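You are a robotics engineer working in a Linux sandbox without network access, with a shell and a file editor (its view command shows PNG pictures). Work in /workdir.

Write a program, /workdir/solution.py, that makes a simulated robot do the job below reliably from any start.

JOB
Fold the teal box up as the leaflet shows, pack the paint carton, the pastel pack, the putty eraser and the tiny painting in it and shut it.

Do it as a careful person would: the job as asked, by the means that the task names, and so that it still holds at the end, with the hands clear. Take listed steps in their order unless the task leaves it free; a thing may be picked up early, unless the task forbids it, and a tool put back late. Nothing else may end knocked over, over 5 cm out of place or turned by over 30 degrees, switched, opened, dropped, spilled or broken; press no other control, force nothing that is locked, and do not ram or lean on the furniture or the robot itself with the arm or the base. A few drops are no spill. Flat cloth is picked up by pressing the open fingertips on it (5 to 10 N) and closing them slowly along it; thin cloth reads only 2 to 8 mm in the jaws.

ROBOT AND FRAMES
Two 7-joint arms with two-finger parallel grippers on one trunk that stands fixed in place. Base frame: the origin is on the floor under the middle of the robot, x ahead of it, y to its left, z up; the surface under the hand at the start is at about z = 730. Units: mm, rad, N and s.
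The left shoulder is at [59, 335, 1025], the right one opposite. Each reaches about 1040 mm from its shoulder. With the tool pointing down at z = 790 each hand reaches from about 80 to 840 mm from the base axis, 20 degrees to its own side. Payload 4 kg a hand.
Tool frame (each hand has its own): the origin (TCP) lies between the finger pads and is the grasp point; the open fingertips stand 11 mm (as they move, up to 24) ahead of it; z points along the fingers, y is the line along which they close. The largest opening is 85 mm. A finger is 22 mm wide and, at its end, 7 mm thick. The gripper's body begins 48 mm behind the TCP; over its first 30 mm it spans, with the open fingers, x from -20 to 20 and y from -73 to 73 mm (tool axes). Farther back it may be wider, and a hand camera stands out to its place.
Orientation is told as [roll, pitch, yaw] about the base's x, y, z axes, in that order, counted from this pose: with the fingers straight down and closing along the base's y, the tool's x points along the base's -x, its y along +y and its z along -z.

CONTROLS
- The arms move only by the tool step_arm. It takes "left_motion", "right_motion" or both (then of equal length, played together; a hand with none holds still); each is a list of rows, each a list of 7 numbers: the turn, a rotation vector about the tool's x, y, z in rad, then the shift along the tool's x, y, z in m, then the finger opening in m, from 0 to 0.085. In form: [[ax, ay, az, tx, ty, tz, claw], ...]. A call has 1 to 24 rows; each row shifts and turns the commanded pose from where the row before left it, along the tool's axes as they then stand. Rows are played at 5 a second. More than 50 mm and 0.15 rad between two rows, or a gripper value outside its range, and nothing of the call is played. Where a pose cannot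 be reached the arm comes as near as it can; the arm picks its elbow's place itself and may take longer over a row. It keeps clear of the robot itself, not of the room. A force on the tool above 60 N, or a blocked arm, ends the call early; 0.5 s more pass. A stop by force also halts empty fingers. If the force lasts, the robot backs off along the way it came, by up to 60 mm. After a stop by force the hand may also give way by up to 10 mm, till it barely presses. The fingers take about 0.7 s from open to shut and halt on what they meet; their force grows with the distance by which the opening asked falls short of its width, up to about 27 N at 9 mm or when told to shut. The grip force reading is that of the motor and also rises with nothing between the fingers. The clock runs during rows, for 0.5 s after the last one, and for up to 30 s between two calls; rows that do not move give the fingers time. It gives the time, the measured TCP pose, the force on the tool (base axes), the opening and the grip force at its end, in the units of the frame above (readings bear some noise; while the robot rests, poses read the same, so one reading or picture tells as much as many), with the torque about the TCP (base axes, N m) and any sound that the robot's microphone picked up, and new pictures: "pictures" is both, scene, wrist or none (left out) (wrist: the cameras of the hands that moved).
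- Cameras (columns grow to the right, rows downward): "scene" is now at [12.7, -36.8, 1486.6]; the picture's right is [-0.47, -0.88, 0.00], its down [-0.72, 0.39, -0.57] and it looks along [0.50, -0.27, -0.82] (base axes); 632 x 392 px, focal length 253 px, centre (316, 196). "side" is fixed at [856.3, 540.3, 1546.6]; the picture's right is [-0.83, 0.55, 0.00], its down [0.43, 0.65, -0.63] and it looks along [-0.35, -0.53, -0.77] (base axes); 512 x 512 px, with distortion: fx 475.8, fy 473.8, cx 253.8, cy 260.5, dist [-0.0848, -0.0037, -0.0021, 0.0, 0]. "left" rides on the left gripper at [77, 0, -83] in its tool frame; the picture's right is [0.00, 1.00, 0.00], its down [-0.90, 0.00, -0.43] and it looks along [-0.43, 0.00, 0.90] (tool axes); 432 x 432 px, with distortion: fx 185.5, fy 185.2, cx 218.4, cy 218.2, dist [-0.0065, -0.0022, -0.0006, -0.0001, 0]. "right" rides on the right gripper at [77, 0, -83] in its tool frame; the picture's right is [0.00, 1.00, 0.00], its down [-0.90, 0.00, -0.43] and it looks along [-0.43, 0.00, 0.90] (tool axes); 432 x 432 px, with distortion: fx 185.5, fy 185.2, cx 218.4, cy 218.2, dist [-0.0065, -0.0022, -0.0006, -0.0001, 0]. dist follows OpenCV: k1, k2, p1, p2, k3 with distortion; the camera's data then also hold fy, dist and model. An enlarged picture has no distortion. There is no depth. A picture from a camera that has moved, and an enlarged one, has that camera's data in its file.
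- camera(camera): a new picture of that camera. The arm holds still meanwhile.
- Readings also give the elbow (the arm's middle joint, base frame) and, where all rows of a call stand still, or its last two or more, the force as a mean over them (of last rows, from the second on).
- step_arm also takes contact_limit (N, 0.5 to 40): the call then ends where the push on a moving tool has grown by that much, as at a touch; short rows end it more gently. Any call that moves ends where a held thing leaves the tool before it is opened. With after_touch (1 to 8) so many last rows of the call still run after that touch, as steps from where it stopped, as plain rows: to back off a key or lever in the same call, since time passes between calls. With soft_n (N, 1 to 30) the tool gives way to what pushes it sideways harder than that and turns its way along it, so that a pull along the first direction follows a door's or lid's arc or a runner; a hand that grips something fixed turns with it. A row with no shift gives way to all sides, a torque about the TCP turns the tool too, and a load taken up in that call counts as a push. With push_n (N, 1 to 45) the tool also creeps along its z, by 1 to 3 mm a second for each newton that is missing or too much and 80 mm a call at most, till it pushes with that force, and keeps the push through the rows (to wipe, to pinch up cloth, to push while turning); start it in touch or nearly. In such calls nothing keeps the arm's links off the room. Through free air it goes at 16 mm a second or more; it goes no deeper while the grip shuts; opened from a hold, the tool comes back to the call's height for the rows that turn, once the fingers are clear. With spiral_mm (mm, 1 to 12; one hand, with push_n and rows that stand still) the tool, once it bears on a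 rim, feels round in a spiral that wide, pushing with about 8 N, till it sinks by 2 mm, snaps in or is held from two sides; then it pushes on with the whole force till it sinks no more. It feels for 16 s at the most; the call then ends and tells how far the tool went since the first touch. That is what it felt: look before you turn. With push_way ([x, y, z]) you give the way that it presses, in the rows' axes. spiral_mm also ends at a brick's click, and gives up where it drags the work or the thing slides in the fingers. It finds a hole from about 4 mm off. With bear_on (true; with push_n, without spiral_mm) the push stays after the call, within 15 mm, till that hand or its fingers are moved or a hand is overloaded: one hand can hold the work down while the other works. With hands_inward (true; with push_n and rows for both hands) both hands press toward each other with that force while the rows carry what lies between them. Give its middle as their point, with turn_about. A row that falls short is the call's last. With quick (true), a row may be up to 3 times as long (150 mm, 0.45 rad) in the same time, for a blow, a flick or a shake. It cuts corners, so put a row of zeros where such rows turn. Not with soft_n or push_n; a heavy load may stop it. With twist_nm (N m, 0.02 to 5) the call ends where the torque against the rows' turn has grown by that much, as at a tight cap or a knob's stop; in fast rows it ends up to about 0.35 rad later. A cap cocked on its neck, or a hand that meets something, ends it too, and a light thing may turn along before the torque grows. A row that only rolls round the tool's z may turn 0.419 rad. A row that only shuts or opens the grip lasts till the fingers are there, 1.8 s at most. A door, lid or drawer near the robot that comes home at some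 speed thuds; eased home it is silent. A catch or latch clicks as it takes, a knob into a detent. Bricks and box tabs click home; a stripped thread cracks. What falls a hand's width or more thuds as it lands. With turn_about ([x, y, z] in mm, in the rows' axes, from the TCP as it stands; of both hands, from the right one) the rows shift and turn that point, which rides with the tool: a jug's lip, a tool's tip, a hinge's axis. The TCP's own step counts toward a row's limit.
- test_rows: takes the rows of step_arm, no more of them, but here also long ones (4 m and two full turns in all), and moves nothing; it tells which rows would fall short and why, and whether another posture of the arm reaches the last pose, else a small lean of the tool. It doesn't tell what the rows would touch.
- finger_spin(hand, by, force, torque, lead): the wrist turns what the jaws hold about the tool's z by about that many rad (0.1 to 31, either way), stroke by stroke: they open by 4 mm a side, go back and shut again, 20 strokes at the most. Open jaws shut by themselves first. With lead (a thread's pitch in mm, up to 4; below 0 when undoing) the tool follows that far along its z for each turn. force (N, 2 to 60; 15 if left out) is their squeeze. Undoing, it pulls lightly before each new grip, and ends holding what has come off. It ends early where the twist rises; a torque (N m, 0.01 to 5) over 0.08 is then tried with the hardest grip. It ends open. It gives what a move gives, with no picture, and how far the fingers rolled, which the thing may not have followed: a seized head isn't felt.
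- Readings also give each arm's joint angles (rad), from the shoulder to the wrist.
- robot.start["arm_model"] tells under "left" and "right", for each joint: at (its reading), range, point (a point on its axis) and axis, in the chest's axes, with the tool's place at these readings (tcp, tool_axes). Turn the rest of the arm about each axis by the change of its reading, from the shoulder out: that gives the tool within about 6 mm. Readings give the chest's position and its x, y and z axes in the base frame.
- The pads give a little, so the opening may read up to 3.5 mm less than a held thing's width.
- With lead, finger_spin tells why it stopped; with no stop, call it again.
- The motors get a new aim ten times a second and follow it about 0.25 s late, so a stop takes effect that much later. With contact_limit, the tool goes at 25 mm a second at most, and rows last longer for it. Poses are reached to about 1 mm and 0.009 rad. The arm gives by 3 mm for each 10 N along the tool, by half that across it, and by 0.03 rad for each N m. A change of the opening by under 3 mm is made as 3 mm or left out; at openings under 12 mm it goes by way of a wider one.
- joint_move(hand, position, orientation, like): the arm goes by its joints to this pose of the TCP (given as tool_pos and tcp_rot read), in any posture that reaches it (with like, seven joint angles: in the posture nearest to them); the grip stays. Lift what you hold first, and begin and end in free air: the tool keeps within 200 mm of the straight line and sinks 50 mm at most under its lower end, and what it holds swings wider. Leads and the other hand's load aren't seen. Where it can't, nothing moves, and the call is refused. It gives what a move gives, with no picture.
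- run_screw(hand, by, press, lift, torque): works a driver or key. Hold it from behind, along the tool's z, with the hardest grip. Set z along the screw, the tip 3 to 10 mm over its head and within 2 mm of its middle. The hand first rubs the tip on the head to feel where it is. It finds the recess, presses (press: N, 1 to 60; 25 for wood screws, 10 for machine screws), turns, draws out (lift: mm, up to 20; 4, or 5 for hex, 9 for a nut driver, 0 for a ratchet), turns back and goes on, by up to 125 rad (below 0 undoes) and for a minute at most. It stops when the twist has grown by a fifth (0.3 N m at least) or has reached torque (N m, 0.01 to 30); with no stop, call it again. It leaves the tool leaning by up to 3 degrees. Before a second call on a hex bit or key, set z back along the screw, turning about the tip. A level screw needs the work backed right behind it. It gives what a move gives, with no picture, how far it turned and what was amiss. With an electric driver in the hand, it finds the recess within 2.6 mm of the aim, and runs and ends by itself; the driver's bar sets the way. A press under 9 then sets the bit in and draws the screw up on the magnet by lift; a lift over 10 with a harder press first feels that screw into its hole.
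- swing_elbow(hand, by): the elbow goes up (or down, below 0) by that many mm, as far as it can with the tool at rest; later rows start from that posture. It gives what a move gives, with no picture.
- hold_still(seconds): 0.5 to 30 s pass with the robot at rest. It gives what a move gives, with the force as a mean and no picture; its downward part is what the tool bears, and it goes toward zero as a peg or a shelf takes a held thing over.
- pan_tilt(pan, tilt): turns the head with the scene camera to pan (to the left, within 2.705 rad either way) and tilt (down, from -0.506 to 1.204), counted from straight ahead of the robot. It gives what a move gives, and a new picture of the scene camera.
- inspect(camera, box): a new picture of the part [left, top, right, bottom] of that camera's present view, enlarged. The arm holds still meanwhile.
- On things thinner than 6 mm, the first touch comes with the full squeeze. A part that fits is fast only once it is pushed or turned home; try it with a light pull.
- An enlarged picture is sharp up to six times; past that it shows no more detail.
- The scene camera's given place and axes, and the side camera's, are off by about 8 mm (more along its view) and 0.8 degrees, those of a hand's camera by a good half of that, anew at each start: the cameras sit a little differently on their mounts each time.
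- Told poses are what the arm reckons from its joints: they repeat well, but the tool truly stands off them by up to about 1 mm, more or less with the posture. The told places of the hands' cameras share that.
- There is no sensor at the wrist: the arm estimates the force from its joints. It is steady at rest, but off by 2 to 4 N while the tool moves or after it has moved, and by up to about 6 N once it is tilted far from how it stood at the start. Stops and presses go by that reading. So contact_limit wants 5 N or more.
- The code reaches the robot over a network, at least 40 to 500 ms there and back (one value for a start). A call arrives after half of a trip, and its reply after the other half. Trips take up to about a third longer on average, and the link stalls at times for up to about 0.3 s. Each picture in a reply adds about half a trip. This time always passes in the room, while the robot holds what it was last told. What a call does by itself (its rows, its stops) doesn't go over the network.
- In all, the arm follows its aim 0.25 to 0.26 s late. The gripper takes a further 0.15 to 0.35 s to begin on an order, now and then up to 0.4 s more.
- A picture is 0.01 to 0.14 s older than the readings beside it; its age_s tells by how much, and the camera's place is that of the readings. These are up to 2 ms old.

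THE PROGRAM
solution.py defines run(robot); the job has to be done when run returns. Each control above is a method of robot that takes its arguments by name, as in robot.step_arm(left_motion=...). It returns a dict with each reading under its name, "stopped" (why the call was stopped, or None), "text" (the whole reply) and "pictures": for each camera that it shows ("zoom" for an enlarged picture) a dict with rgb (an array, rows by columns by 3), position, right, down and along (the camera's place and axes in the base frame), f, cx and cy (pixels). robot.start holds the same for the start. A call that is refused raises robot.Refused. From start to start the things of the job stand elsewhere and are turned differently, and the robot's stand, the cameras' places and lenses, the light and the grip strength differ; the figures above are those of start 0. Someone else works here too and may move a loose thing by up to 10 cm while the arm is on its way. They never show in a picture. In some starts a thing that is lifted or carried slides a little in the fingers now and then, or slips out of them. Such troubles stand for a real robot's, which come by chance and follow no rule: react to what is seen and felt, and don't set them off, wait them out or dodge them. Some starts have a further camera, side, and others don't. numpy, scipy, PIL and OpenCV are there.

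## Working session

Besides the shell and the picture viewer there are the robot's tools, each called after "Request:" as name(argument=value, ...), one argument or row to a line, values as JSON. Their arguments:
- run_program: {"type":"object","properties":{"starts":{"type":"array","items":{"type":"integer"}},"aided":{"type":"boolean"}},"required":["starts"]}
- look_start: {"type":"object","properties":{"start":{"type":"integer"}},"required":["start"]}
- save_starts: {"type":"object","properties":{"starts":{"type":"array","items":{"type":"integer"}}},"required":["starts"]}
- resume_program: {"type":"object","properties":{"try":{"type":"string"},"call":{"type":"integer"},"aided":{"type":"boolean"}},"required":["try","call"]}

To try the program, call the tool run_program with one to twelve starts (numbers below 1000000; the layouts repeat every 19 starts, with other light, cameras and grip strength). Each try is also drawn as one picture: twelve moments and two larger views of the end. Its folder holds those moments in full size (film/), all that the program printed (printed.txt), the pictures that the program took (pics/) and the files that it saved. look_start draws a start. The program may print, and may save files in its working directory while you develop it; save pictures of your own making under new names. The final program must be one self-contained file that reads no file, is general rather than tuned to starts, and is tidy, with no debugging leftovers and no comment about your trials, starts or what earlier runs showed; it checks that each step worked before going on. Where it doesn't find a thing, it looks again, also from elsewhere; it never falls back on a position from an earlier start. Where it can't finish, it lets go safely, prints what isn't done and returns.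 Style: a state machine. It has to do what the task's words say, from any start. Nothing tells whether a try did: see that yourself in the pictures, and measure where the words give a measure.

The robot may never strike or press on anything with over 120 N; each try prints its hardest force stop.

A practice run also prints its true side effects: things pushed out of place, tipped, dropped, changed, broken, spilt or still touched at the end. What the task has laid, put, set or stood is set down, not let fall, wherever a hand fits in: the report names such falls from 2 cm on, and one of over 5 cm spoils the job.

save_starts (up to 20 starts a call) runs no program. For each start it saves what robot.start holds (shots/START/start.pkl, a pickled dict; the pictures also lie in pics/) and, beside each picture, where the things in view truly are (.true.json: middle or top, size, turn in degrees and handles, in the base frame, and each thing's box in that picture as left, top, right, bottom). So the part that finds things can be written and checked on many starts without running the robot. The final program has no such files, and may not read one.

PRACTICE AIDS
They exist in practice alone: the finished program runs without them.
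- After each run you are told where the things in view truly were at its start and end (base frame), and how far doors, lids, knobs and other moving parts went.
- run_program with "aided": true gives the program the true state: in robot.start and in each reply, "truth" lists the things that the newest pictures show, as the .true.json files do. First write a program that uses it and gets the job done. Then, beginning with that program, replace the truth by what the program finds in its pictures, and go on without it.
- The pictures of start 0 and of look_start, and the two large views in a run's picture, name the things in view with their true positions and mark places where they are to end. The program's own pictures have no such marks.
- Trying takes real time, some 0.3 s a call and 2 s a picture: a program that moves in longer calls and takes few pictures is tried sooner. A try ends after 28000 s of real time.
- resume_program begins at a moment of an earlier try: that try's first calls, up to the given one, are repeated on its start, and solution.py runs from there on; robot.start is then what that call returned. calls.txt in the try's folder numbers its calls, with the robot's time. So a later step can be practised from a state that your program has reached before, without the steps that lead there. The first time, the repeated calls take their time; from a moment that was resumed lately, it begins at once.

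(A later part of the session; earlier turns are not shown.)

Request:
run_program(
  starts=[2994,3008,3023,3045,3063,3079,3097,3119,3142,3162,3182,3202],
  aided=false,
)

```text
start 2994: the program ran to its end; ended at 1155 s after 443 calls; force stops 0; side effects: none; picture: runs/092_start2994/film.png
truly, at the start (base frame, mm): teal box middle [397.0, 15.0, 731.0], turned -2.0 degrees; paint carton middle [353.0, -354.0, 740.0], turned -177.0 degrees; teal box inside top [397.0, 17.0, 733.0], turned -2.0 degrees; pastel pack middle [300.0, -237.0, 739.0], turned 62.0 degrees; putty eraser middle [406.0, -223.0, 738.0], turned -170.0 degrees; tiny painting middle [624.0, -404.0, 738.0], turned 60.0 degrees; teal box left side middle [271.0, 20.0, 731.0], turned to 0.0 degrees (shut 90.0, open 0.0); teal box front wall middle [393.0, -91.0, 731.0], turned to -0.0 degrees (shut 90.0, open 0.0); teal box back wall middle [401.0, 121.0, 731.0], turned to -0.0 degrees (shut 90.0, open 0.0); teal box wall top middle [392.0, -118.0, 731.0], turned to -0.0 degrees (shut 90.0, open 0.0); teal box right side middle [523.0, 10.0, 731.0], turned to 0.0 degrees (shut 90.0, open 0.0); teal box left back ear middle [276.0, 125.0, 731.0], turned to 0.0 degrees (shut 90.0, open 0.0); teal box left front ear middle [268.0, -88.0, 731.0], turned to -0.0 degrees (shut 90.0, open 0.0); teal box inner wall middle [391.0, -145.0, 731.0], turned to -0.0 degrees (shut 90.0, open 0.0); teal box right back ear middle [526.0, 115.0, 731.0], turned to 0.0 degrees (shut 90.0, open 0.0); teal box right front ear middle [518.0, -97.0, 731.0], turned to -0.0 degrees (shut 90.0, open 0.0)
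truly, at the end (base frame, mm): teal box middle [365.0, 211.0, 731.0], turned -1.0 degrees; paint carton middle [308.0, 213.0, 743.0], turned 89.0 degrees; teal box inside top [365.0, 212.0, 733.0], turned -1.0 degrees; pastel pack middle [364.0, 192.0, 742.0], turned 89.0 degrees; putty eraser middle [365.0, 255.0, 741.0], turned 179.0 degrees; tiny painting middle [423.0, 211.0, 741.0], turned 89.0 degrees; teal box wall top middle [364.0, 132.0, 780.0], turned to 86.7 degrees (shut 90.0, open 0.0); teal box front wall middle [364.0, 129.0, 756.0], turned to 89.4 degrees (shut 90.0, open 0.0); teal box inner wall middle [364.0, 136.0, 756.0], turned to 92.8 degrees (shut 90.0, open 0.0); teal box lid flap middle [364.0, 140.0, 753.0], turned to 84.2 degrees (shut 90.0, open 0.0); teal box right front ear middle [436.0, 131.0, 756.0], turned to 89.6 degrees (shut 90.0, open 0.0); teal box left front ear middle [291.0, 134.0, 756.0], turned to 89.6 degrees (shut 90.0, open 0.0); teal box lid middle [365.0, 218.0, 776.0], turned to 95.0 degrees (shut 90.0, open 0.0); box leaflet middle [679.0, -93.0, 863.0], turned -94.0 degrees; teal box right side middle [467.0, 209.0, 756.0], turned to 89.6 degrees (shut 90.0, open 0.0); teal box right lid wing middle [462.0, 214.0, 758.0], turned to 88.8 degrees (shut 90.0, open 0.0)
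truly, parts that move: teal box left side turns from 90 (shut) to 0 (open) degrees: 0 at the start, 0 to 147.1 on the way, 89.1 at the end; teal box front wall turns from 90 (shut) to 0 (open) degrees: -0 at the start, -0.1 to 90.6 on the way, 89.4 at the end; teal box back wall turns from 90 (shut) to 0 (open) degrees: -0 at the start, -1.2 to 90.5 on the way, 87.5 at the end; teal box wall top turns from 90 (shut) to 0 (open) degrees: -0 at the start, -0 to 89.9 on the way, 86.7 at the end; teal box right side turns from 90 (shut) to 0 (open) degrees: 0 at the start, 0 to 142 on the way, 89.6 at the end; teal box left back ear turns from 90 (shut) to 0 (open) degrees: 0 at the start, -29.5 to 147.4 on the way, 89.5 at the end; teal box left front ear turns from 90 (shut) to 0 (open) degrees: -0 at the start, -29.6 to 146.2 on the way, 89.6 at the end; teal box inner wall turns from 90 (shut) to 0 (open) degrees: -0 at the start, -0 to 124.3 on the way, 92.8 at the end

start 3008: the program ran to its end; ended at 1252 s after 445 calls; force stops 0; side effects: none; picture: runs/092_start3008/film.png
truly, at the start (base frame, mm): teal box middle [396.0, 131.0, 731.0], turned -35.0 degrees; paint carton middle [427.0, -140.0, 740.0], turned -109.0 degrees; teal box inside top [397.0, 132.0, 733.0], turned -35.0 degrees; pastel pack middle [340.0, -249.0, 739.0], turned 49.0 degrees; putty eraser middle [524.0, -224.0, 738.0], turned 142.0 degrees; tiny painting middle [444.0, -316.0, 738.0], turned -167.0 degrees; teal box right side middle [499.0, 58.0, 731.0], turned to 0.0 degrees (shut 90.0, open 0.0); teal box right front ear middle [437.0, -29.0, 731.0], turned to -0.0 degrees (shut 90.0, open 0.0); teal box front wall middle [335.0, 44.0, 731.0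], turned to -0.0 degrees (shut 90.0, open 0.0); teal box right back ear middle [559.0, 145.0, 731.0], turned to 0.0 degrees (shut 90.0, open 0.0); teal box wall top middle [319.0, 22.0, 731.0], turned to -0.0 degrees (shut 90.0, open 0.0); teal box back wall middle [457.0, 217.0, 731.0], turned to -0.0 degrees (shut 90.0, open 0.0); teal box inner wall middle [304.0, 0.0, 731.0], turned to 0.0 degrees (shut 90.0, open 0.0); box leaflet middle [714.0, -3.0, 863.0], turned -99.0 degrees; teal box left side middle [293.0, 203.0, 731.0], turned to 0.0 degrees (shut 90.0, open 0.0); teal box left front ear middle [232.0, 115.0, 731.0], turned to -0.0 degrees (shut 90.0, open 0.0)
truly, at the end (base frame, mm): teal box middle [407.0, 130.0, 731.0], turned -11.0 degrees; paint carton middle [353.0, 142.0, 743.0], turned -102.0 degrees; teal box inside top [407.0, 132.0, 733.0], turned -11.0 degrees; pastel pack middle [404.0, 110.0, 742.0], turned 79.0 degrees; putty eraser middle [417.0, 172.0, 741.0], turned 169.0 degrees; tiny painting middle [466.0, 119.0, 741.0], turned -101.0 degrees; teal box wall top middle [392.0, 53.0, 780.0], turned to 85.9 degrees (shut 90.0, open 0.0); teal box right front ear middle [463.0, 39.0, 756.0], turned to 89.6 degrees (shut 90.0, open 0.0); teal box front wall middle [391.0, 50.0, 756.0], turned to 89.4 degrees (shut 90.0, open 0.0); teal box inner wall middle [392.0, 57.0, 756.0], turned to 93.3 degrees (shut 90.0, open 0.0); teal box lid flap middle [393.0, 61.0, 758.0], turned to 86.2 degrees (shut 90.0, open 0.0); teal box left front ear middle [320.0, 67.0, 756.0], turned to 89.6 degrees (shut 90.0, open 0.0); teal box lid middle [408.0, 137.0, 778.0], turned to 93.3 degrees (shut 90.0, open 0.0); teal box right side middle [507.0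, 111.0, 756.0], turned to 89.3 degrees (shut 90.0, open 0.0); teal box right lid wing middle [502.0, 116.0, 760.0], turned to 92.5 degrees (shut 90.0, open 0.0); box leaflet middle [714.0, -3.0, 863.0], turned -99.0 degrees
truly, parts that move: teal box right side turns from 90 (shut) to 0 (open) degrees: 0 at the start, 0 to 141.6 on the way, 89.3 at the end; teal box right front ear turns from 90 (shut) to 0 (open) degrees: -0 at the start, -14.7 to 143.1 on the way, 89.6 at the end; teal box front wall turns from 90 (shut) to 0 (open) degrees: -0 at the start, -0.2 to 90.7 on the way, 89.4 at the end; teal box right back ear turns from 90 (shut) to 0 (open) degrees: 0 at the start, -14.7 to 148 on the way, 89.4 at the end; teal box wall top turns from 90 (shut) to 0 (open) degrees: -0 at the start, -0 to 89.5 on the way, 85.9 at the end; teal box back wall turns from 90 (shut) to 0 (open) degrees: -0 at the start, -1.1 to 90.5 on the way, 87.4 at the end; teal box inner wall turns from 90 (shut) to 0 (open) degrees: 0 at the start, 0 to 124.5 on the way, 93.3 at the end; teal box left side turns from 90 (shut) to 0 (open) degrees: 0 at the start, 0 to 146.6 on the way, 89.3 at the end

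start 3023: the program ran to its end; ended at 1126 s after 444 calls; force stops 0; side effects: none; picture: runs/092_start3023/film.png
truly, at the start (base frame, mm): teal box middle [421.0, -7.0, 731.0], turned 25.0 degrees; paint carton middle [366.0, -389.0, 740.0], turned 125.0 degrees; teal box inside top [420.0, -5.0, 733.0], turned 25.0 degrees; pastel pack middle [494.0, -445.0, 739.0], turned 76.0 degrees; putty eraser middle [522.0, -294.0, 738.0], turned -139.0 degrees; tiny painting middle [671.0, -291.0, 738.0], turned -116.0 degrees; teal box left side middle [308.0, -61.0, 731.0], turned to 0.0 degrees (shut 90.0, open 0.0); teal box back wall middle [376.0, 89.0, 731.0], turned to -0.0 degrees (shut 90.0, open 0.0); teal box front wall middle [466.0, -102.0, 731.0], turned to -0.0 degrees (shut 90.0, open 0.0); teal box left back ear middle [263.0, 34.0, 731.0], turned to 0.0 degrees (shut 90.0, open 0.0); teal box left front ear middle [354.0, -158.0, 731.0], turned to -0.0 degrees (shut 90.0, open 0.0); teal box wall top middle [478.0, -127.0, 731.0], turned to -0.0 degrees (shut 90.0, open 0.0); teal box inner wall middle [490.0, -151.0, 731.0], turned to -0.0 degrees (shut 90.0, open 0.0); teal box right side middle [535.0, 47.0, 731.0], turned to 0.0 degrees (shut 90.0, open 0.0); teal box right back ear middle [489.0, 142.0, 731.0], turned to 0.0 degrees (shut 90.0, open 0.0); teal box lid middle [333.0, 179.0, 731.0], turned to -0.0 degrees (shut 90.0, open 0.0)
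truly, at the end (base frame, mm): teal box middle [409.0, 178.0, 731.0], turned -2.0 degrees; paint carton middle [351.0, 182.0, 743.0], turned 88.0 degrees; teal box inside top [409.0, 180.0, 733.0], turned -2.0 degrees; pastel pack middle [409.0, 157.0, 742.0], turned 88.0 degrees; putty eraser middle [411.0, 220.0, 741.0], turned 178.0 degrees; tiny painting middle [463.0, 176.0, 741.0], turned -92.0 degrees; teal box wall top middle [406.0, 100.0, 780.0], turned to 88.1 degrees (shut 90.0, open 0.0); teal box front wall middle [406.0, 96.0, 756.0], turned to 89.4 degrees (shut 90.0, open 0.0); teal box inner wall middle [406.0, 103.0, 756.0], turned to 91.3 degrees (shut 90.0, open 0.0); teal box lid flap middle [407.0, 108.0, 758.0], turned to 86.0 degrees (shut 90.0, open 0.0); teal box right front ear middle [479.0, 97.0, 756.0], turned to 89.6 degrees (shut 90.0, open 0.0); teal box left front ear middle [334.0, 102.0, 756.0], turned to 89.6 degrees (shut 90.0, open 0.0); teal box lid middle [409.0, 185.0, 778.0], turned to 93.4 degrees (shut 90.0, open 0.0); teal box right lid wing middle [506.0, 179.0, 760.0], turned to 89.7 degrees (shut 90.0, open 0.0); teal box right side middle [511.0, 174.0, 756.0], turned to 89.4 degrees (shut 90.0, open 0.0); teal box left lid wing middle [312.0, 186.0, 760.0], turned to 88.6 degrees (shut 90.0, open 0.0)
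truly, parts that move: teal box left side turns from 90 (shut) to 0 (open) degrees: 0 at the start, -0.1 to 146.5 on the way, 89.4 at the end; teal box back wall turns from 90 (shut) to 0 (open) degrees: -0 at the start, -1.4 to 90.5 on the way, 87.4 at the end; teal box front wall turns from 90 (shut) to 0 (open) degrees: -0 at the start, -0.2 to 90.6 on the way, 89.4 at the end; teal box left back ear turns from 90 (shut) to 0 (open) degrees: 0 at the start, -27.9 to 147.5 on the way, 89.4 at the end; teal box left front ear turns from 90 (shut) to 0 (open) degrees: -0 at the start, -27.9 to 145.5 on the way, 89.6 at the end; teal box wall top turns from 90 (shut) to 0 (open) degrees: -0 at the start, -0 to 90.6 on the way, 88.1 at the end; teal box inner wall turns from 90 (shut) to 0 (open) degrees: -0 at the start, -0 to 122 on the way, 91.3 at the end; teal box right side turns from 90 (shut) to 0 (open) degrees: 0 at the start, -0.1 to 142.2 on the way, 89.4 at the end

start 3045: the program ran to its end; ended at 1119 s after 454 calls; force stops 0; side effects: none; picture: runs/092_start3045/film.png
truly, at the start (base frame, mm): teal box middle [590.0, -10.0, 731.0], turned -4.0 degrees; paint carton middle [646.0, -317.0, 740.0], turned 36.0 degrees; teal box inside top [590.0, -8.0, 733.0], turned -4.0 degrees; pastel pack middle [550.0, -450.0, 739.0], turned 19.0 degrees; putty eraser middle [789.0, -275.0, 738.0], turned 154.0 degrees; tiny painting middle [781.0, -464.0, 738.0], turned -92.0 degrees; teal box left side middle [465.0, -2.0, 731.0], turned to 0.0 degrees (shut 90.0, open 0.0); teal box left back ear middle [471.0, 103.0, 731.0], turned to 0.0 degrees (shut 90.0, open 0.0); teal box left front ear middle [458.0, -109.0, 731.0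], turned to -0.0 degrees (shut 90.0, open 0.0); teal box back wall middle [597.0, 96.0, 731.0], turned to -0.0 degrees (shut 90.0, open 0.0); teal box left lid wing middle [488.0, 206.0, 731.0], turned to 0.0 degrees (shut 90.0, open 0.0); teal box front wall middle [583.0, -116.0, 731.0], turned to -0.0 degrees (shut 90.0, open 0.0); teal box lid middle [603.0, 196.0, 731.0], turned to 0.0 degrees (shut 90.0, open 0.0); teal box wall top middle [582.0, -143.0, 731.0], turned to -0.0 degrees (shut 90.0, open 0.0); teal box inner wall middle [580.0, -170.0, 731.0], turned to 0.0 degrees (shut 90.0, open 0.0); teal box right side middle [715.0, -18.0, 731.0], turned to 0.0 degrees (shut 90.0, open 0.0)
truly, at the end (base frame, mm): teal box middle [542.0, 78.0, 731.0], turned -1.0 degrees; paint carton middle [485.0, 77.0, 743.0], turned -91.0 degrees; teal box inside top [542.0, 79.0, 733.0], turned -1.0 degrees; putty eraser middle [543.0, 118.0, 741.0], turned 179.0 degrees; tiny painting middle [600.0, 76.0, 741.0], turned -91.0 degrees; teal box wall top middle [540.0, -1.0, 780.0], turned to 87.1 degrees (shut 90.0, open 0.0); teal box front wall middle [540.0, -4.0, 756.0], turned to 89.4 degrees (shut 90.0, open 0.0); teal box inner wall middle [541.0, 3.0, 756.0], turned to 92.2 degrees (shut 90.0, open 0.0); teal box lid flap middle [541.0, 8.0, 756.0], turned to 85.6 degrees (shut 90.0, open 0.0); teal box right front ear middle [613.0, -2.0, 756.0], turned to 89.6 degrees (shut 90.0, open 0.0); teal box left front ear middle [468.0, 1.0, 756.0], turned to 89.6 degrees (shut 90.0, open 0.0); teal box lid middle [542.0, 85.0, 778.0], turned to 93.9 degrees (shut 90.0, open 0.0); teal box right side middle [644.0, 76.0, 756.0], turned to 89.4 degrees (shut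 90.0, open 0.0); teal box right lid wing middle [639.0, 81.0, 759.0], turned to 89.8 degrees (shut 90.0, open 0.0); teal box left side middle [440.0, 79.0, 756.0], turned to 89.4 degrees (shut 90.0, open 0.0); teal box left lid wing middle [444.0, 84.0, 759.0], turned to 87.8 degrees (shut 90.0, open 0.0)
truly, parts that move: teal box left side turns from 90 (shut) to 0 (open) degrees: 0 at the start, 0 to 146.6 on the way, 89.4 at the end; teal box left back ear turns from 90 (shut) to 0 (open) degrees: 0 at the start, -27.9 to 148.7 on the way, 89.4 at the end; teal box left front ear turns from 90 (shut) to 0 (open) degrees: -0 at the start, -27.9 to 142.7 on the way, 89.6 at the end; teal box back wall turns from 90 (shut) to 0 (open) degrees: -0 at the start, -1.1 to 90.9 on the way, 87.4 at the end; teal box left lid wing turns from 90 (shut) to 0 (open) degrees: 0 at the start, 0 to 142.1 on the way, 87.8 at the end; teal box front wall turns from 90 (shut) to 0 (open) degrees: -0 at the start, -0.1 to 90.6 on the way, 89.4 at the end; teal box lid turns from 90 (shut) to 0 (open) degrees: 0 at the start, -0.5 to 93.9 on the way, 93.9 at the end; teal box wall top turns from 90 (shut) to 0 (open) degrees: -0 at the start, -0 to 89.7 on the way, 87.1 at the end

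start 3063: the program ran to its end; ended at 1088 s after 432 calls; force stops 0; side effects: none; picture: runs/092_start3063/film.png
truly, at the start (base frame, mm): teal box middle [599.0, 22.0, 731.0], turned 12.0 degrees; paint carton middle [458.0, -424.0, 740.0], turned -99.0 degrees; teal box inside top [599.0, 24.0, 733.0], turned 12.0 degrees; pastel pack middle [465.0, -272.0, 739.0], turned 24.0 degrees; putty eraser middle [353.0, -44.0, 738.0], turned -130.0 degrees; tiny painting middle [599.0, -314.0, 738.0], turned 41.0 degrees; teal box left side middle [476.0, -4.0, 731.0], turned to 0.0 degrees (shut 90.0, open 0.0); teal box back wall middle [577.0, 125.0, 731.0], turned to -0.0 degrees (shut 90.0, open 0.0); teal box front wall middle [621.0, -82.0, 731.0], turned to -0.0 degrees (shut 90.0, open 0.0); teal box left back ear middle [454.0, 98.0, 731.0], turned to 0.0 degrees (shut 90.0, open 0.0); teal box left front ear middle [499.0, -110.0, 731.0], turned to -0.0 degrees (shut 90.0, open 0.0); teal box wall top middle [627.0, -108.0, 731.0], turned to -0.0 degrees (shut 90.0, open 0.0); teal box inner wall middle [632.0, -135.0, 731.0], turned to 0.0 degrees (shut 90.0, open 0.0); teal box right side middle [722.0, 48.0, 731.0], turned to 0.0 degrees (shut 90.0, open 0.0); teal box right back ear middle [700.0, 151.0, 731.0], turned to 0.0 degrees (shut 90.0, open 0.0); teal box right front ear middle [744.0, -57.0, 731.0], turned to -0.0 degrees (shut 90.0, open 0.0)
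truly, at the end (base frame, mm): teal box middle [497.0, 105.0, 731.0], turned -2.0 degrees; paint carton middle [440.0, 106.0, 743.0], turned 87.0 degrees; teal box inside top [497.0, 106.0, 733.0], turned -2.0 degrees; pastel pack middle [496.0, 86.0, 742.0], turned -92.0 degrees; putty eraser middle [499.0, 147.0, 741.0], turned 178.0 degrees; tiny painting middle [556.0, 102.0, 741.0], turned 88.0 degrees; teal box wall top middle [494.0, 26.0, 780.0], turned to 86.7 degrees (shut 90.0, open 0.0); teal box front wall middle [494.0, 23.0, 756.0], turned to 89.4 degrees (shut 90.0, open 0.0); teal box inner wall middle [495.0, 30.0, 756.0], turned to 92.5 degrees (shut 90.0, open 0.0); teal box lid flap middle [495.0, 34.0, 757.0], turned to 86.0 degrees (shut 90.0, open 0.0); teal box right front ear middle [567.0, 24.0, 756.0], turned to 89.6 degrees (shut 90.0, open 0.0); teal box left front ear middle [422.0, 28.0, 756.0], turned to 89.6 degrees (shut 90.0, open 0.0); teal box lid middle [497.0, 112.0, 778.0], turned to 93.7 degrees (shut 90.0, open 0.0); teal box right side middle [599.0, 101.0, 756.0], turned to 89.3 degrees (shut 90.0, open 0.0); teal box right lid wing middle [593.0, 106.0, 759.0], turned to 91.3 degrees (shut 90.0, open 0.0); teal box left side middle [395.0, 108.0, 756.0], turned to 89.3 degrees (shut 90.0, open 0.0)
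truly, parts that move: teal box left side turns from 90 (shut) to 0 (open) degrees: 0 at the start, 0 to 145.7 on the way, 89.3 at the end; teal box back wall turns from 90 (shut) to 0 (open) degrees: -0 at the start, -0.9 to 90.7 on the way, 87.4 at the end; teal box front wall turns from 90 (shut) to 0 (open) degrees: -0 at the start, -0.1 to 90.6 on the way, 89.4 at the end; teal box left back ear turns from 90 (shut) to 0 (open) degrees: 0 at the start, -26.9 to 149.3 on the way, 89.5 at the end; teal box left front ear turns from 90 (shut) to 0 (open) degrees: -0 at the start, -26.9 to 145.9 on the way, 89.6 at the end; teal box wall top turns from 90 (shut) to 0 (open) degrees: -0 at the start, -0 to 89 on the way, 86.7 at the end; teal box inner wall turns from 90 (shut) to 0 (open) degrees: 0 at the start, 0 to 123.6 on the way, 92.5 at the end; teal box right side turns from 90 (shut) to 0 (open) degrees: 0 at the start, 0 to 142.8 on the way, 89.3 at the end

start 3079: the program ran to its end; ended at 1178 s after 446 calls; force stops 0; side effects: none; picture: runs/092_start3079/film.png
truly, at the start (base frame, mm): teal box middle [501.0, 121.0, 731.0], turned 147.0 degrees; paint carton middle [511.0, -327.0, 740.0], turned 153.0 degrees; teal box inside top [500.0, 120.0, 733.0], turned 147.0 degrees; pastel pack middle [509.0, -236.0, 739.0], turned -37.0 degrees; putty eraser middle [564.0, -136.0, 738.0], turned 138.0 degrees; tiny painting middle [748.0, -311.0, 738.0], turned -100.0 degrees; teal box front wall middle [559.0, 210.0, 731.0], turned to -0.0 degrees (shut 90.0, open 0.0); teal box left side middle [607.0, 53.0, 731.0], turned to 0.0 degrees (shut 90.0, open 0.0); teal box wall top middle [573.0, 233.0, 731.0], turned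 to -0.0 degrees (shut 90.0, open 0.0); teal box back wall middle [444.0, 32.0, 731.0], turned to -0.0 degrees (shut 90.0, open 0.0); teal box left front ear middle [665.0, 144.0, 731.0], turned to -0.0 degrees (shut 90.0, open 0.0); teal box inner wall middle [588.0, 256.0, 731.0], turned to -0.0 degrees (shut 90.0, open 0.0); teal box right side middle [396.0, 189.0, 731.0], turned to 0.0 degrees (shut 90.0, open 0.0); teal box left back ear middle [550.0, -35.0, 731.0], turned to 0.0 degrees (shut 90.0, open 0.0); teal box right front ear middle [454.0, 280.0, 731.0], turned to -0.0 degrees (shut 90.0, open 0.0); teal box right back ear middle [339.0, 101.0, 731.0], turned to 0.0 degrees (shut 90.0, open 0.0)
truly, at the end (base frame, mm): teal box middle [457.0, 170.0, 731.0], turned 0.0 degrees; paint carton middle [402.0, 170.0, 743.0], turned 90.0 degrees; teal box inside top [457.0, 171.0, 733.0], turned 0.0 degrees; pastel pack middle [459.0, 149.0, 742.0], turned -90.0 degrees; putty eraser middle [458.0, 210.0, 741.0], turned -180.0 degrees; tiny painting middle [515.0, 169.0, 741.0], turned -92.0 degrees; teal box wall top middle [457.0, 91.0, 780.0], turned to 86.5 degrees (shut 90.0, open 0.0); teal box front wall middle [457.0, 88.0, 756.0], turned to 89.4 degrees (shut 90.0, open 0.0); teal box inner wall middle [457.0, 95.0, 756.0], turned to 93.2 degrees (shut 90.0, open 0.0); teal box lid flap middle [457.0, 99.0, 753.0], turned to 84.1 degrees (shut 90.0, open 0.0); teal box right front ear middle [529.0, 91.0, 756.0], turned to 89.6 degrees (shut 90.0, open 0.0); teal box left front ear middle [384.0, 92.0, 756.0], turned to 89.6 degrees (shut 90.0, open 0.0); teal box lid middle [457.0, 177.0, 776.0], turned to 94.9 degrees (shut 90.0, open 0.0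); teal box right side middle [559.0, 169.0, 756.0], turned to 89.6 degrees (shut 90.0, open 0.0); teal box right lid wing middle [554.0, 174.0, 758.0], turned to 89.7 degrees (shut 90.0, open 0.0); teal box left side middle [355.0, 170.0, 756.0], turned to 89.6 degrees (shut 90.0, open 0.0)
truly, parts that move: teal box front wall turns from 90 (shut) to 0 (open) degrees: -0 at the start, -0.2 to 90.6 on the way, 89.4 at the end; teal box left side turns from 90 (shut) to 0 (open) degrees: 0 at the start, -0.2 to 146.8 on the way, 89.6 at the end; teal box wall top turns from 90 (shut) to 0 (open) degrees: -0 at the start, -0 to 89.2 on the way, 86.5 at the end; teal box back wall turns from 90 (shut) to 0 (open) degrees: -0 at the start, -1.2 to 90.5 on the way, 87.5 at the end; teal box left front ear turns from 90 (shut) to 0 (open) degrees: -0 at the start, -28.5 to 144.7 on the way, 89.6 at the end; teal box inner wall turns from 90 (shut) to 0 (open) degrees: -0 at the start, -0 to 123.9 on the way, 93.2 at the end; teal box right side turns from 90 (shut) to 0 (open) degrees: 0 at the start, -0.1 to 142.2 on the way, 89.6 at the end; teal box left back ear turns from 90 (shut) to 0 (open) degrees: 0 at the start, -28.4 to 147 on the way, 89.5 at the end

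start 3097: the program ran to its end; ended at 1204 s after 440 calls; force stops 0; side effects: none; picture: runs/092_start3097/film.png
truly, at the start (base frame, mm): teal box middle [501.0, 105.0, 731.0], turned -13.0 degrees; paint carton middle [368.0, -324.0, 740.0], turned 117.0 degrees; teal box inside top [501.0, 107.0, 733.0], turned -13.0 degrees; pastel pack middle [537.0, -263.0, 739.0], turned 101.0 degrees; putty eraser middle [642.0, -262.0, 738.0], turned -108.0 degrees; tiny painting middle [593.0, -140.0, 738.0], turned -158.0 degrees; teal box left side middle [378.0, 132.0, 731.0], turned to 0.0 degrees (shut 90.0, open 0.0); teal box front wall middle [478.0, 2.0, 731.0], turned to -0.0 degrees (shut 90.0, open 0.0); teal box left front ear middle [355.0, 28.0, 731.0], turned to -0.0 degrees (shut 90.0, open 0.0); teal box wall top middle [472.0, -25.0, 731.0], turned to -0.0 degrees (shut 90.0, open 0.0); teal box back wall middle [524.0, 208.0, 731.0], turned to -0.0 degrees (shut 90.0, open 0.0); teal box left back ear middle [401.0, 235.0, 731.0], turned to 0.0 degrees (shut 90.0, open 0.0); teal box inner wall middle [466.0, -51.0, 731.0], turned to 0.0 degrees (shut 90.0, open 0.0); teal box right side middle [624.0, 78.0, 731.0], turned to 0.0 degrees (shut 90.0, open 0.0); teal box right front ear middle [600.0, -27.0, 731.0], turned to -0.0 degrees (shut 90.0, open 0.0); teal box right back ear middle [646.0, 181.0, 731.0], turned to 0.0 degrees (shut 90.0, open 0.0)
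truly, at the end (base frame, mm): teal box middle [458.0, 154.0, 731.0], turned -1.0 degrees; teal box inside top [458.0, 156.0, 733.0], turned -1.0 degrees; pastel pack middle [458.0, 134.0, 742.0], turned 89.0 degrees; putty eraser middle [457.0, 197.0, 741.0], turned 180.0 degrees; tiny painting middle [514.0, 153.0, 741.0], turned -90.0 degrees; teal box wall top middle [457.0, 76.0, 780.0], turned to 86.3 degrees (shut 90.0, open 0.0); teal box front wall middle [457.0, 72.0, 756.0], turned to 89.4 degrees (shut 90.0, open 0.0); teal box inner wall middle [457.0, 79.0, 756.0], turned to 93.4 degrees (shut 90.0, open 0.0); teal box lid flap middle [457.0, 84.0, 753.0], turned to 84.0 degrees (shut 90.0, open 0.0); teal box right front ear middle [529.0, 75.0, 756.0], turned to 89.6 degrees (shut 90.0, open 0.0); teal box left front ear middle [385.0, 77.0, 756.0], turned to 89.6 degrees (shut 90.0, open 0.0); teal box lid middle [458.0, 161.0, 776.0], turned to 95.0 degrees (shut 90.0, open 0.0); teal box right side middle [559.0, 153.0, 756.0], turned to 89.6 degrees (shut 90.0, open 0.0); teal box right lid wing middle [555.0, 158.0, 758.0], turned to 89.5 degrees (shut 90.0, open 0.0); teal box left side middle [356.0, 155.0, 756.0], turned to 89.6 degrees (shut 90.0, open 0.0); teal box left lid wing middle [360.0, 160.0, 758.0], turned to 87.8 degrees (shut 90.0, open 0.0)
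truly, parts that move: teal box left side turns from 90 (shut) to 0 (open) degrees: 0 at the start, 0 to 146.6 on the way, 89.6 at the end; teal box front wall turns from 90 (shut) to 0 (open) degrees: -0 at the start, -0.1 to 90.6 on the way, 89.4 at the end; teal box left front ear turns from 90 (shut) to 0 (open) degrees: -0 at the start, -27.9 to 148.4 on the way, 89.6 at the end; teal box wall top turns from 90 (shut) to 0 (open) degrees: -0 at the start, -0 to 89.7 on the way, 86.3 at the end; teal box back wall turns from 90 (shut) to 0 (open) degrees: -0 at the start, -1.2 to 90.5 on the way, 87.5 at the end; teal box left back ear turns from 90 (shut) to 0 (open) degrees: 0 at the start, -27.9 to 147.4 on the way, 89.5 at the end; teal box inner wall turns from 90 (shut) to 0 (open) degrees: 0 at the start, 0 to 124.4 on the way, 93.4 at the end; teal box right side turns from 90 (shut) to 0 (open) degrees: 0 at the start, 0 to 141.6 on the way, 89.6 at the end

start 3119: the program ran to its end; ended at 1192 s after 444 calls; force stops 0; side effects: none; picture: runs/092_start3119/film.png
truly, at the start (base frame, mm): teal box middle [451.0, 8.0, 731.0], turned 24.0 degrees; paint carton middle [358.0, -314.0, 740.0], turned 36.0 degrees; teal box inside top [450.0, 9.0, 733.0], turned 24.0 degrees; pastel pack middle [459.0, -351.0, 739.0], turned -179.0 degrees; putty eraser middle [597.0, -217.0, 738.0], turned 115.0 degrees; tiny painting middle [627.0, -385.0, 738.0], turned -68.0 degrees; teal box back wall middle [408.0, 104.0, 731.0], turned to -0.0 degrees (shut 90.0, open 0.0); teal box right side middle [566.0, 59.0, 731.0], turned to 0.0 degrees (shut 90.0, open 0.0); teal box right back ear middle [522.0, 155.0, 731.0], turned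 to 0.0 degrees (shut 90.0, open 0.0); teal box front wall middle [494.0, -89.0, 731.0], turned to -0.0 degrees (shut 90.0, open 0.0); teal box left side middle [336.0, -43.0, 731.0], turned to 0.0 degrees (shut 90.0, open 0.0); teal box left back ear middle [293.0, 53.0, 731.0], turned to 0.0 degrees (shut 90.0, open 0.0); teal box wall top middle [505.0, -114.0, 731.0], turned to -0.0 degrees (shut 90.0, open 0.0); teal box right front ear middle [609.0, -39.0, 731.0], turned to -0.0 degrees (shut 90.0, open 0.0); teal box lid middle [367.0, 196.0, 731.0], turned to 0.0 degrees (shut 90.0, open 0.0); teal box inner wall middle [516.0, -138.0, 731.0], turned to -0.0 degrees (shut 90.0, open 0.0)
truly, at the end (base frame, mm): teal box middle [447.0, 156.0, 731.0], turned 0.0 degrees; paint carton middle [391.0, 156.0, 743.0], turned -90.0 degrees; teal box inside top [447.0, 158.0, 733.0], turned 0.0 degrees; pastel pack middle [449.0, 135.0, 742.0], turned 90.0 degrees; putty eraser middle [448.0, 199.0, 741.0], turned -180.0 degrees; tiny painting middle [504.0, 156.0, 741.0], turned -90.0 degrees; teal box wall top middle [447.0, 78.0, 780.0], turned to 86.4 degrees (shut 90.0, open 0.0); teal box front wall middle [447.0, 74.0, 756.0], turned to 89.4 degrees (shut 90.0, open 0.0); teal box inner wall middle [447.0, 82.0, 756.0], turned to 92.8 degrees (shut 90.0, open 0.0); teal box lid flap middle [447.0, 86.0, 756.0], turned to 85.9 degrees (shut 90.0, open 0.0); teal box right front ear middle [519.0, 78.0, 756.0], turned to 89.6 degrees (shut 90.0, open 0.0); teal box left front ear middle [374.0, 78.0, 756.0], turned to 89.6 degrees (shut 90.0, open 0.0); teal box lid middle [446.0, 163.0, 778.0], turned to 93.8 degrees (shut 90.0, open 0.0); teal box right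 side middle [548.0, 157.0, 756.0], turned to 89.4 degrees (shut 90.0, open 0.0); teal box right lid wing middle [543.0, 161.0, 759.0], turned to 90.8 degrees (shut 90.0, open 0.0); teal box left side middle [345.0, 156.0, 756.0], turned to 89.4 degrees (shut 90.0, open 0.0)
truly, parts that move: teal box back wall turns from 90 (shut) to 0 (open) degrees: -0 at the start, -1.2 to 90.8 on the way, 87.4 at the end; teal box right side turns from 90 (shut) to 0 (open) degrees: 0 at the start, -0.1 to 142.5 on the way, 89.4 at the end; teal box right back ear turns from 90 (shut) to 0 (open) degrees: 0 at the start, -18.1 to 146.4 on the way, 89.4 at the end; teal box front wall turns from 90 (shut) to 0 (open) degrees: -0 at the start, -0.1 to 90.6 on the way, 89.4 at the end; teal box left side turns from 90 (shut) to 0 (open) degrees: 0 at the start, -0.1 to 146.6 on the way, 89.4 at the end; teal box left back ear turns from 90 (shut) to 0 (open) degrees: 0 at the start, -27.9 to 148 on the way, 89.4 at the end; teal box wall top turns from 90 (shut) to 0 (open) degrees: -0 at the start, -0 to 89.6 on the way, 86.4 at the end; teal box right front ear turns from 90 (shut) to 0 (open) degrees: -0 at the start, -18.1 to 141.3 on the way, 89.6 at the end

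start 3142: the program ran to its end; ended at 1288 s after 460 calls; force stops 0; side effects: none; picture: runs/092_start3142/film.png
truly, at the start (base frame, mm): teal box middle [431.0, -78.0, 731.0], turned -1.0 degrees; paint carton middle [381.0, -495.0, 740.0], turned 119.0 degrees; teal box inside top [431.0, -77.0, 733.0], turned -1.0 degrees; pastel pack middle [453.0, -373.0, 739.0], turned -114.0 degrees; putty eraser middle [637.0, -299.0, 738.0], turned 6.0 degrees; tiny painting middle [626.0, -490.0, 738.0], turned -119.0 degrees; teal box left side middle [305.0, -76.0, 731.0], turned to 0.0 degrees (shut 90.0, open 0.0); teal box back wall middle [432.0, 27.0, 731.0], turned to -0.0 degrees (shut 90.0, open 0.0); teal box left back ear middle [307.0, 29.0, 731.0], turned to 0.0 degrees (shut 90.0, open 0.0); teal box front wall middle [429.0, -184.0, 731.0], turned to -0.0 degrees (shut 90.0, open 0.0); teal box left front ear middle [304.0, -184.0, 731.0], turned to -0.0 degrees (shut 90.0, open 0.0); teal box lid middle [434.0, 128.0, 731.0], turned to 0.0 degrees (shut 90.0, open 0.0); teal box left lid wing middle [319.0, 133.0, 731.0], turned to 0.0 degrees (shut 90.0, open 0.0); teal box wall top middle [429.0, -212.0, 731.0], turned to -0.0 degrees (shut 90.0, open 0.0); teal box right side middle [556.0, -80.0, 731.0], turned to 0.0 degrees (shut 90.0, open 0.0); teal box right back ear middle [558.0, 25.0, 731.0], turned to 0.0 degrees (shut 90.0, open 0.0)
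truly, at the end (base frame, mm): teal box middle [432.0, 172.0, 731.0], turned 0.0 degrees; paint carton middle [375.0, 172.0, 743.0], turned -90.0 degrees; teal box inside top [432.0, 173.0, 733.0], turned 0.0 degrees; pastel pack middle [433.0, 152.0, 742.0], turned -90.0 degrees; putty eraser middle [435.0, 215.0, 741.0], turned -1.0 degrees; tiny painting middle [489.0, 171.0, 741.0], turned -90.0 degrees; teal box wall top middle [431.0, 93.0, 780.0], turned to 86.8 degrees (shut 90.0, open 0.0); teal box front wall middle [431.0, 90.0, 756.0], turned to 89.4 degrees (shut 90.0, open 0.0); teal box inner wall middle [431.0, 97.0, 756.0], turned to 92.3 degrees (shut 90.0, open 0.0); teal box lid flap middle [431.0, 102.0, 760.0], turned to 86.9 degrees (shut 90.0, open 0.0); teal box right front ear middle [504.0, 93.0, 756.0], turned to 89.6 degrees (shut 90.0, open 0.0); teal box left front ear middle [359.0, 94.0, 756.0], turned to 89.6 degrees (shut 90.0, open 0.0); teal box lid middle [432.0, 179.0, 779.0], turned to 92.7 degrees (shut 90.0, open 0.0); teal box right lid wing middle [528.0, 175.0, 761.0], turned to 93.4 degrees (shut 90.0, open 0.0); teal box left lid wing middle [335.0, 176.0, 761.0], turned to 90.6 degrees (shut 90.0, open 0.0); teal box right side middle [534.0, 171.0, 756.0], turned to 89.2 degrees (shut 90.0, open 0.0)
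truly, parts that move: teal box left side turns from 90 (shut) to 0 (open) degrees: 0 at the start, 0 to 145.2 on the way, 89.1 at the end; teal box back wall turns from 90 (shut) to 0 (open) degrees: -0 at the start, -1.3 to 90.5 on the way, 87.4 at the end; teal box left back ear turns from 90 (shut) to 0 (open) degrees: 0 at the start, -25.5 to 147.4 on the way, 89.4 at the end; teal box front wall turns from 90 (shut) to 0 (open) degrees: -0 at the start, -0.1 to 90.6 on the way, 89.4 at the end; teal box left front ear turns from 90 (shut) to 0 (open) degrees: -0 at the start, -25.5 to 146.4 on the way, 89.6 at the end; teal box lid turns from 90 (shut) to 0 (open) degrees: 0 at the start, -0.6 to 92.7 on the way, 92.7 at the end; teal box left lid wing turns from 90 (shut) to 0 (open) degrees: 0 at the start, 0 to 152.2 on the way, 90.6 at the end; teal box wall top turns from 90 (shut) to 0 (open) degrees: -0 at the start, -0 to 89.6 on the way, 86.8 at the end

start 3162: the program ran to its end; ended at 1109 s after 436 calls; force stops 0; side effects: none; picture: runs/092_start3162/film.png
truly, at the start (base frame, mm): teal box middle [472.0, -52.0, 731.0], turned -9.0 degrees; paint carton middle [472.0, -381.0, 740.0], turned -160.0 degrees; teal box inside top [472.0, -51.0, 733.0], turned -9.0 degrees; pastel pack middle [706.0, -351.0, 739.0], turned 19.0 degrees; putty eraser middle [568.0, -301.0, 738.0], turned 84.0 degrees; tiny painting middle [685.0, -261.0, 738.0], turned 23.0 degrees; teal box back wall middle [489.0, 52.0, 731.0], turned to -0.0 degrees (shut 90.0, open 0.0); teal box left back ear middle [365.0, 72.0, 731.0], turned to 0.0 degrees (shut 90.0, open 0.0); teal box lid middle [505.0, 151.0, 731.0], turned to 0.0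 degrees (shut 90.0, open 0.0); teal box left lid wing middle [391.0, 173.0, 731.0], turned to 0.0 degrees (shut 90.0, open 0.0); teal box left side middle [348.0, -32.0, 731.0], turned to 0.0 degrees (shut 90.0, open 0.0); teal box right back ear middle [612.0, 31.0, 731.0], turned to 0.0 degrees (shut 90.0, open 0.0); teal box inner wall middle [446.0, -210.0, 731.0], turned to -0.0 degrees (shut 90.0, open 0.0); teal box right lid wing middle [619.0, 136.0, 731.0], turned to 0.0 degrees (shut 90.0, open 0.0); teal box right side middle [596.0, -73.0, 731.0], turned to 0.0 degrees (shut 90.0, open 0.0); teal box lid flap middle [520.0, 246.0, 731.0], turned to 0.0 degrees (shut 90.0, open 0.0)
truly, at the end (base frame, mm): teal box middle [458.0, 146.0, 731.0], turned -1.0 degrees; paint carton middle [403.0, 146.0, 743.0], turned 89.0 degrees; teal box inside top [458.0, 148.0, 733.0], turned -1.0 degrees; pastel pack middle [460.0, 125.0, 742.0], turned -91.0 degrees; putty eraser middle [460.0, 188.0, 741.0], turned -1.0 degrees; tiny painting middle [518.0, 146.0, 741.0], turned 89.0 degrees; teal box wall top middle [457.0, 67.0, 780.0], turned to 86.1 degrees (shut 90.0, open 0.0); teal box front wall middle [457.0, 64.0, 756.0], turned to 89.4 degrees (shut 90.0, open 0.0); teal box inner wall middle [457.0, 71.0, 756.0], turned to 93.2 degrees (shut 90.0, open 0.0); teal box lid flap middle [457.0, 76.0, 754.0], turned to 85.0 degrees (shut 90.0, open 0.0); teal box right front ear middle [530.0, 66.0, 756.0], turned to 89.6 degrees (shut 90.0, open 0.0); teal box left front ear middle [385.0, 69.0, 756.0], turned to 89.6 degrees (shut 90.0, open 0.0); teal box lid middle [459.0, 153.0, 777.0], turned to 94.5 degrees (shut 90.0, open 0.0); teal box right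 side middle [560.0, 144.0, 756.0], turned to 89.5 degrees (shut 90.0, open 0.0); teal box right lid wing middle [555.0, 149.0, 758.0], turned to 92.2 degrees (shut 90.0, open 0.0); teal box left side middle [357.0, 147.0, 756.0], turned to 89.5 degrees (shut 90.0, open 0.0)
truly, parts that move: teal box back wall turns from 90 (shut) to 0 (open) degrees: -0 at the start, -1 to 90.5 on the way, 87.5 at the end; teal box left back ear turns from 90 (shut) to 0 (open) degrees: 0 at the start, -27.9 to 147 on the way, 89.5 at the end; teal box lid turns from 90 (shut) to 0 (open) degrees: 0 at the start, -0.4 to 94.5 on the way, 94.5 at the end; teal box left lid wing turns from 90 (shut) to 0 (open) degrees: 0 at the start, -0.1 to 144.9 on the way, 87.8 at the end; teal box left side turns from 90 (shut) to 0 (open) degrees: 0 at the start, 0 to 146.7 on the way, 89.5 at the end; teal box right back ear turns from 90 (shut) to 0 (open) degrees: 0 at the start, -20.4 to 147 on the way, 89.5 at the end; teal box inner wall turns from 90 (shut) to 0 (open) degrees: -0 at the start, -0 to 125 on the way, 93.2 at the end; teal box right lid wing turns from 90 (shut) to 0 (open) degrees: 0 at the start, -0.2 to 155.3 on the way, 92.2 at the end

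start 3182: the program ran to its end; ended at 1125 s after 450 calls; force stops 0; side effects: none; picture: runs/092_start3182/film.png
truly, at the start (base frame, mm): teal box middle [457.0, 27.0, 731.0], turned 13.0 degrees; paint carton middle [376.0, -256.0, 740.0], turned -92.0 degrees; teal box inside top [457.0, 28.0, 733.0], turned 13.0 degrees; pastel pack middle [467.0, -280.0, 739.0], turned 160.0 degrees; putty eraser middle [623.0, -182.0, 738.0], turned -119.0 degrees; tiny painting middle [544.0, -397.0, 738.0], turned -23.0 degrees; teal box left side middle [335.0, -3.0, 731.0], turned to 0.0 degrees (shut 90.0, open 0.0); teal box left front ear middle [360.0, -107.0, 731.0], turned to -0.0 degrees (shut 90.0, open 0.0); teal box left back ear middle [311.0, 100.0, 731.0], turned to 0.0 degrees (shut 90.0, open 0.0); teal box front wall middle [482.0, -76.0, 731.0], turned to -0.0 degrees (shut 90.0, open 0.0); teal box back wall middle [433.0, 130.0, 731.0], turned to -0.0 degrees (shut 90.0, open 0.0); teal box wall top middle [488.0, -103.0, 731.0], turned to -0.0 degrees (shut 90.0, open 0.0); teal box inner wall middle [494.0, -129.0, 731.0], turned to -0.0 degrees (shut 90.0, open 0.0); teal box right side middle [579.0, 56.0, 731.0], turned to 0.0 degrees (shut 90.0, open 0.0); teal box left lid wing middle [296.0, 203.0, 731.0], turned to 0.0 degrees (shut 90.0, open 0.0); teal box lid middle [409.0, 227.0, 731.0], turned to -0.0 degrees (shut 90.0, open 0.0)
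truly, at the end (base frame, mm): teal box middle [460.0, 144.0, 731.0], turned 0.0 degrees; paint carton middle [403.0, 145.0, 743.0], turned -91.0 degrees; teal box inside top [460.0, 146.0, 733.0], turned 0.0 degrees; pastel pack middle [460.0, 124.0, 742.0], turned 90.0 degrees; putty eraser middle [460.0, 187.0, 741.0], turned 1.0 degrees; tiny painting middle [519.0, 145.0, 741.0], turned -90.0 degrees; teal box wall top middle [460.0, 66.0, 780.0], turned to 86.1 degrees (shut 90.0, open 0.0); teal box front wall middle [460.0, 63.0, 756.0], turned to 89.4 degrees (shut 90.0, open 0.0); teal box inner wall middle [460.0, 70.0, 756.0], turned to 93.0 degrees (shut 90.0, open 0.0); teal box lid flap middle [460.0, 74.0, 755.0], turned to 85.4 degrees (shut 90.0, open 0.0); teal box right front ear middle [533.0, 66.0, 756.0], turned to 89.6 degrees (shut 90.0, open 0.0); teal box left front ear middle [388.0, 66.0, 756.0], turned to 89.6 degrees (shut 90.0, open 0.0); teal box lid middle [460.0, 151.0, 777.0], turned to 94.3 degrees (shut 90.0, open 0.0); teal box right side middle [562.0, 144.0, 756.0], turned to 89.5 degrees (shut 90.0, open 0.0); teal box left side middle [358.0, 144.0, 756.0], turned to 89.5 degrees (shut 90.0, open 0.0); teal box right lid wing middle [557.0, 149.0, 759.0], turned to 89.1 degrees (shut 90.0, open 0.0)
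truly, parts that move: teal box left side turns from 90 (shut) to 0 (open) degrees: 0 at the start, 0 to 146.7 on the way, 89.5 at the end; teal box left front ear turns from 90 (shut) to 0 (open) degrees: -0 at the start, -27.9 to 146.4 on the way, 89.6 at the end; teal box left back ear turns from 90 (shut) to 0 (open) degrees: 0 at the start, -27.9 to 147.3 on the way, 89.5 at the end; teal box front wall turns from 90 (shut) to 0 (open) degrees: -0 at the start, -0.1 to 90.6 on the way, 89.4 at the end; teal box back wall turns from 90 (shut) to 0 (open) degrees: -0 at the start, -1.3 to 90.7 on the way, 87.5 at the end; teal box wall top turns from 90 (shut) to 0 (open) degrees: -0 at the start, -0 to 89.9 on the way, 86.1 at the end; teal box inner wall turns from 90 (shut) to 0 (open) degrees: -0 at the start, -0 to 125.2 on the way, 93 at the end; teal box right side turns from 90 (shut) to 0 (open) degrees: 0 at the start, 0 to 141.7 on the way, 89.5 at the end

start 3202: the program ran to its end; ended at 1145 s after 434 calls; force stops 0; side effects: none; picture: runs/092_start3202/film.png
truly, at the start (base frame, mm): teal box middle [485.0, -20.0, 731.0], turned 4.0 degrees; paint carton middle [447.0, -363.0, 740.0], turned 146.0 degrees; teal box inside top [485.0, -19.0, 733.0], turned 4.0 degrees; pastel pack middle [601.0, -254.0, 739.0], turned 96.0 degrees; putty eraser middle [328.0, -189.0, 738.0], turned -65.0 degrees; tiny painting middle [425.0, -265.0, 738.0], turned 17.0 degrees; teal box left side middle [360.0, -29.0, 731.0], turned to 0.0 degrees (shut 90.0, open 0.0); teal box left back ear middle [353.0, 76.0, 731.0], turned to 0.0 degrees (shut 90.0, open 0.0); teal box back wall middle [478.0, 85.0, 731.0], turned to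 -0.0 degrees (shut 90.0, open 0.0); teal box left front ear middle [367.0, -136.0, 731.0], turned to -0.0 degrees (shut 90.0, open 0.0); teal box left lid wing middle [356.0, 181.0, 731.0], turned to 0.0 degrees (shut 90.0, open 0.0); teal box front wall middle [492.0, -126.0, 731.0], turned to -0.0 degrees (shut 90.0, open 0.0); teal box wall top middle [494.0, -153.0, 731.0], turned to -0.0 degrees (shut 90.0, open 0.0); teal box lid middle [472.0, 185.0, 731.0], turned to 0.0 degrees (shut 90.0, open 0.0); teal box inner wall middle [496.0, -180.0, 731.0], turned to 0.0 degrees (shut 90.0, open 0.0); teal box right side middle [611.0, -12.0, 731.0], turned to 0.0 degrees (shut 90.0, open 0.0)
truly, at the end (base frame, mm): teal box middle [458.0, 149.0, 731.0], turned -1.0 degrees; paint carton middle [402.0, 150.0, 743.0], turned 86.0 degrees; teal box inside top [458.0, 150.0, 733.0], turned -1.0 degrees; pastel pack middle [458.0, 127.0, 742.0], turned 89.0 degrees; putty eraser middle [461.0, 191.0, 741.0], turned 178.0 degrees; tiny painting middle [514.0, 149.0, 741.0], turned 88.0 degrees; teal box wall top middle [456.0, 70.0, 780.0], turned to 86.2 degrees (shut 90.0, open 0.0); teal box front wall middle [456.0, 67.0, 756.0], turned to 89.4 degrees (shut 90.0, open 0.0); teal box inner wall middle [456.0, 74.0, 756.0], turned to 93.0 degrees (shut 90.0, open 0.0); teal box lid flap middle [456.0, 79.0, 754.0], turned to 85.0 degrees (shut 90.0, open 0.0); teal box right front ear middle [529.0, 68.0, 756.0], turned to 89.6 degrees (shut 90.0, open 0.0); teal box left front ear middle [384.0, 72.0, 756.0], turned to 89.6 degrees (shut 90.0, open 0.0); teal box lid middle [458.0, 156.0, 777.0], turned to 94.5 degrees (shut 90.0, open 0.0); teal box right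 side middle [560.0, 146.0, 756.0], turned to 89.5 degrees (shut 90.0, open 0.0); teal box right lid wing middle [556.0, 151.0, 758.0], turned to 89.1 degrees (shut 90.0, open 0.0); teal box left side middle [357.0, 151.0, 756.0], turned to 89.5 degrees (shut 90.0, open 0.0)
truly, parts that move: teal box left side turns from 90 (shut) to 0 (open) degrees: 0 at the start, 0 to 146.7 on the way, 89.5 at the end; teal box left back ear turns from 90 (shut) to 0 (open) degrees: 0 at the start, -27.9 to 146.7 on the way, 89.5 at the end; teal box back wall turns from 90 (shut) to 0 (open) degrees: -0 at the start, -1.1 to 90.5 on the way, 87.5 at the end; teal box left front ear turns from 90 (shut) to 0 (open) degrees: -0 at the start, -27.9 to 145.5 on the way, 89.6 at the end; teal box left lid wing turns from 90 (shut) to 0 (open) degrees: 0 at the start, 0 to 150.8 on the way, 89.6 at the end; teal box front wall turns from 90 (shut) to 0 (open) degrees: -0 at the start, -0.3 to 90.6 on the way, 89.4 at the end; teal box wall top turns from 90 (shut) to 0 (open) degrees: -0 at the start, -0 to 89.7 on the way, 86.2 at the end; teal box lid turns from 90 (shut) to 0 (open) degrees: 0 at the start, -0.4 to 94.5 on the way, 94.5 at the end
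```

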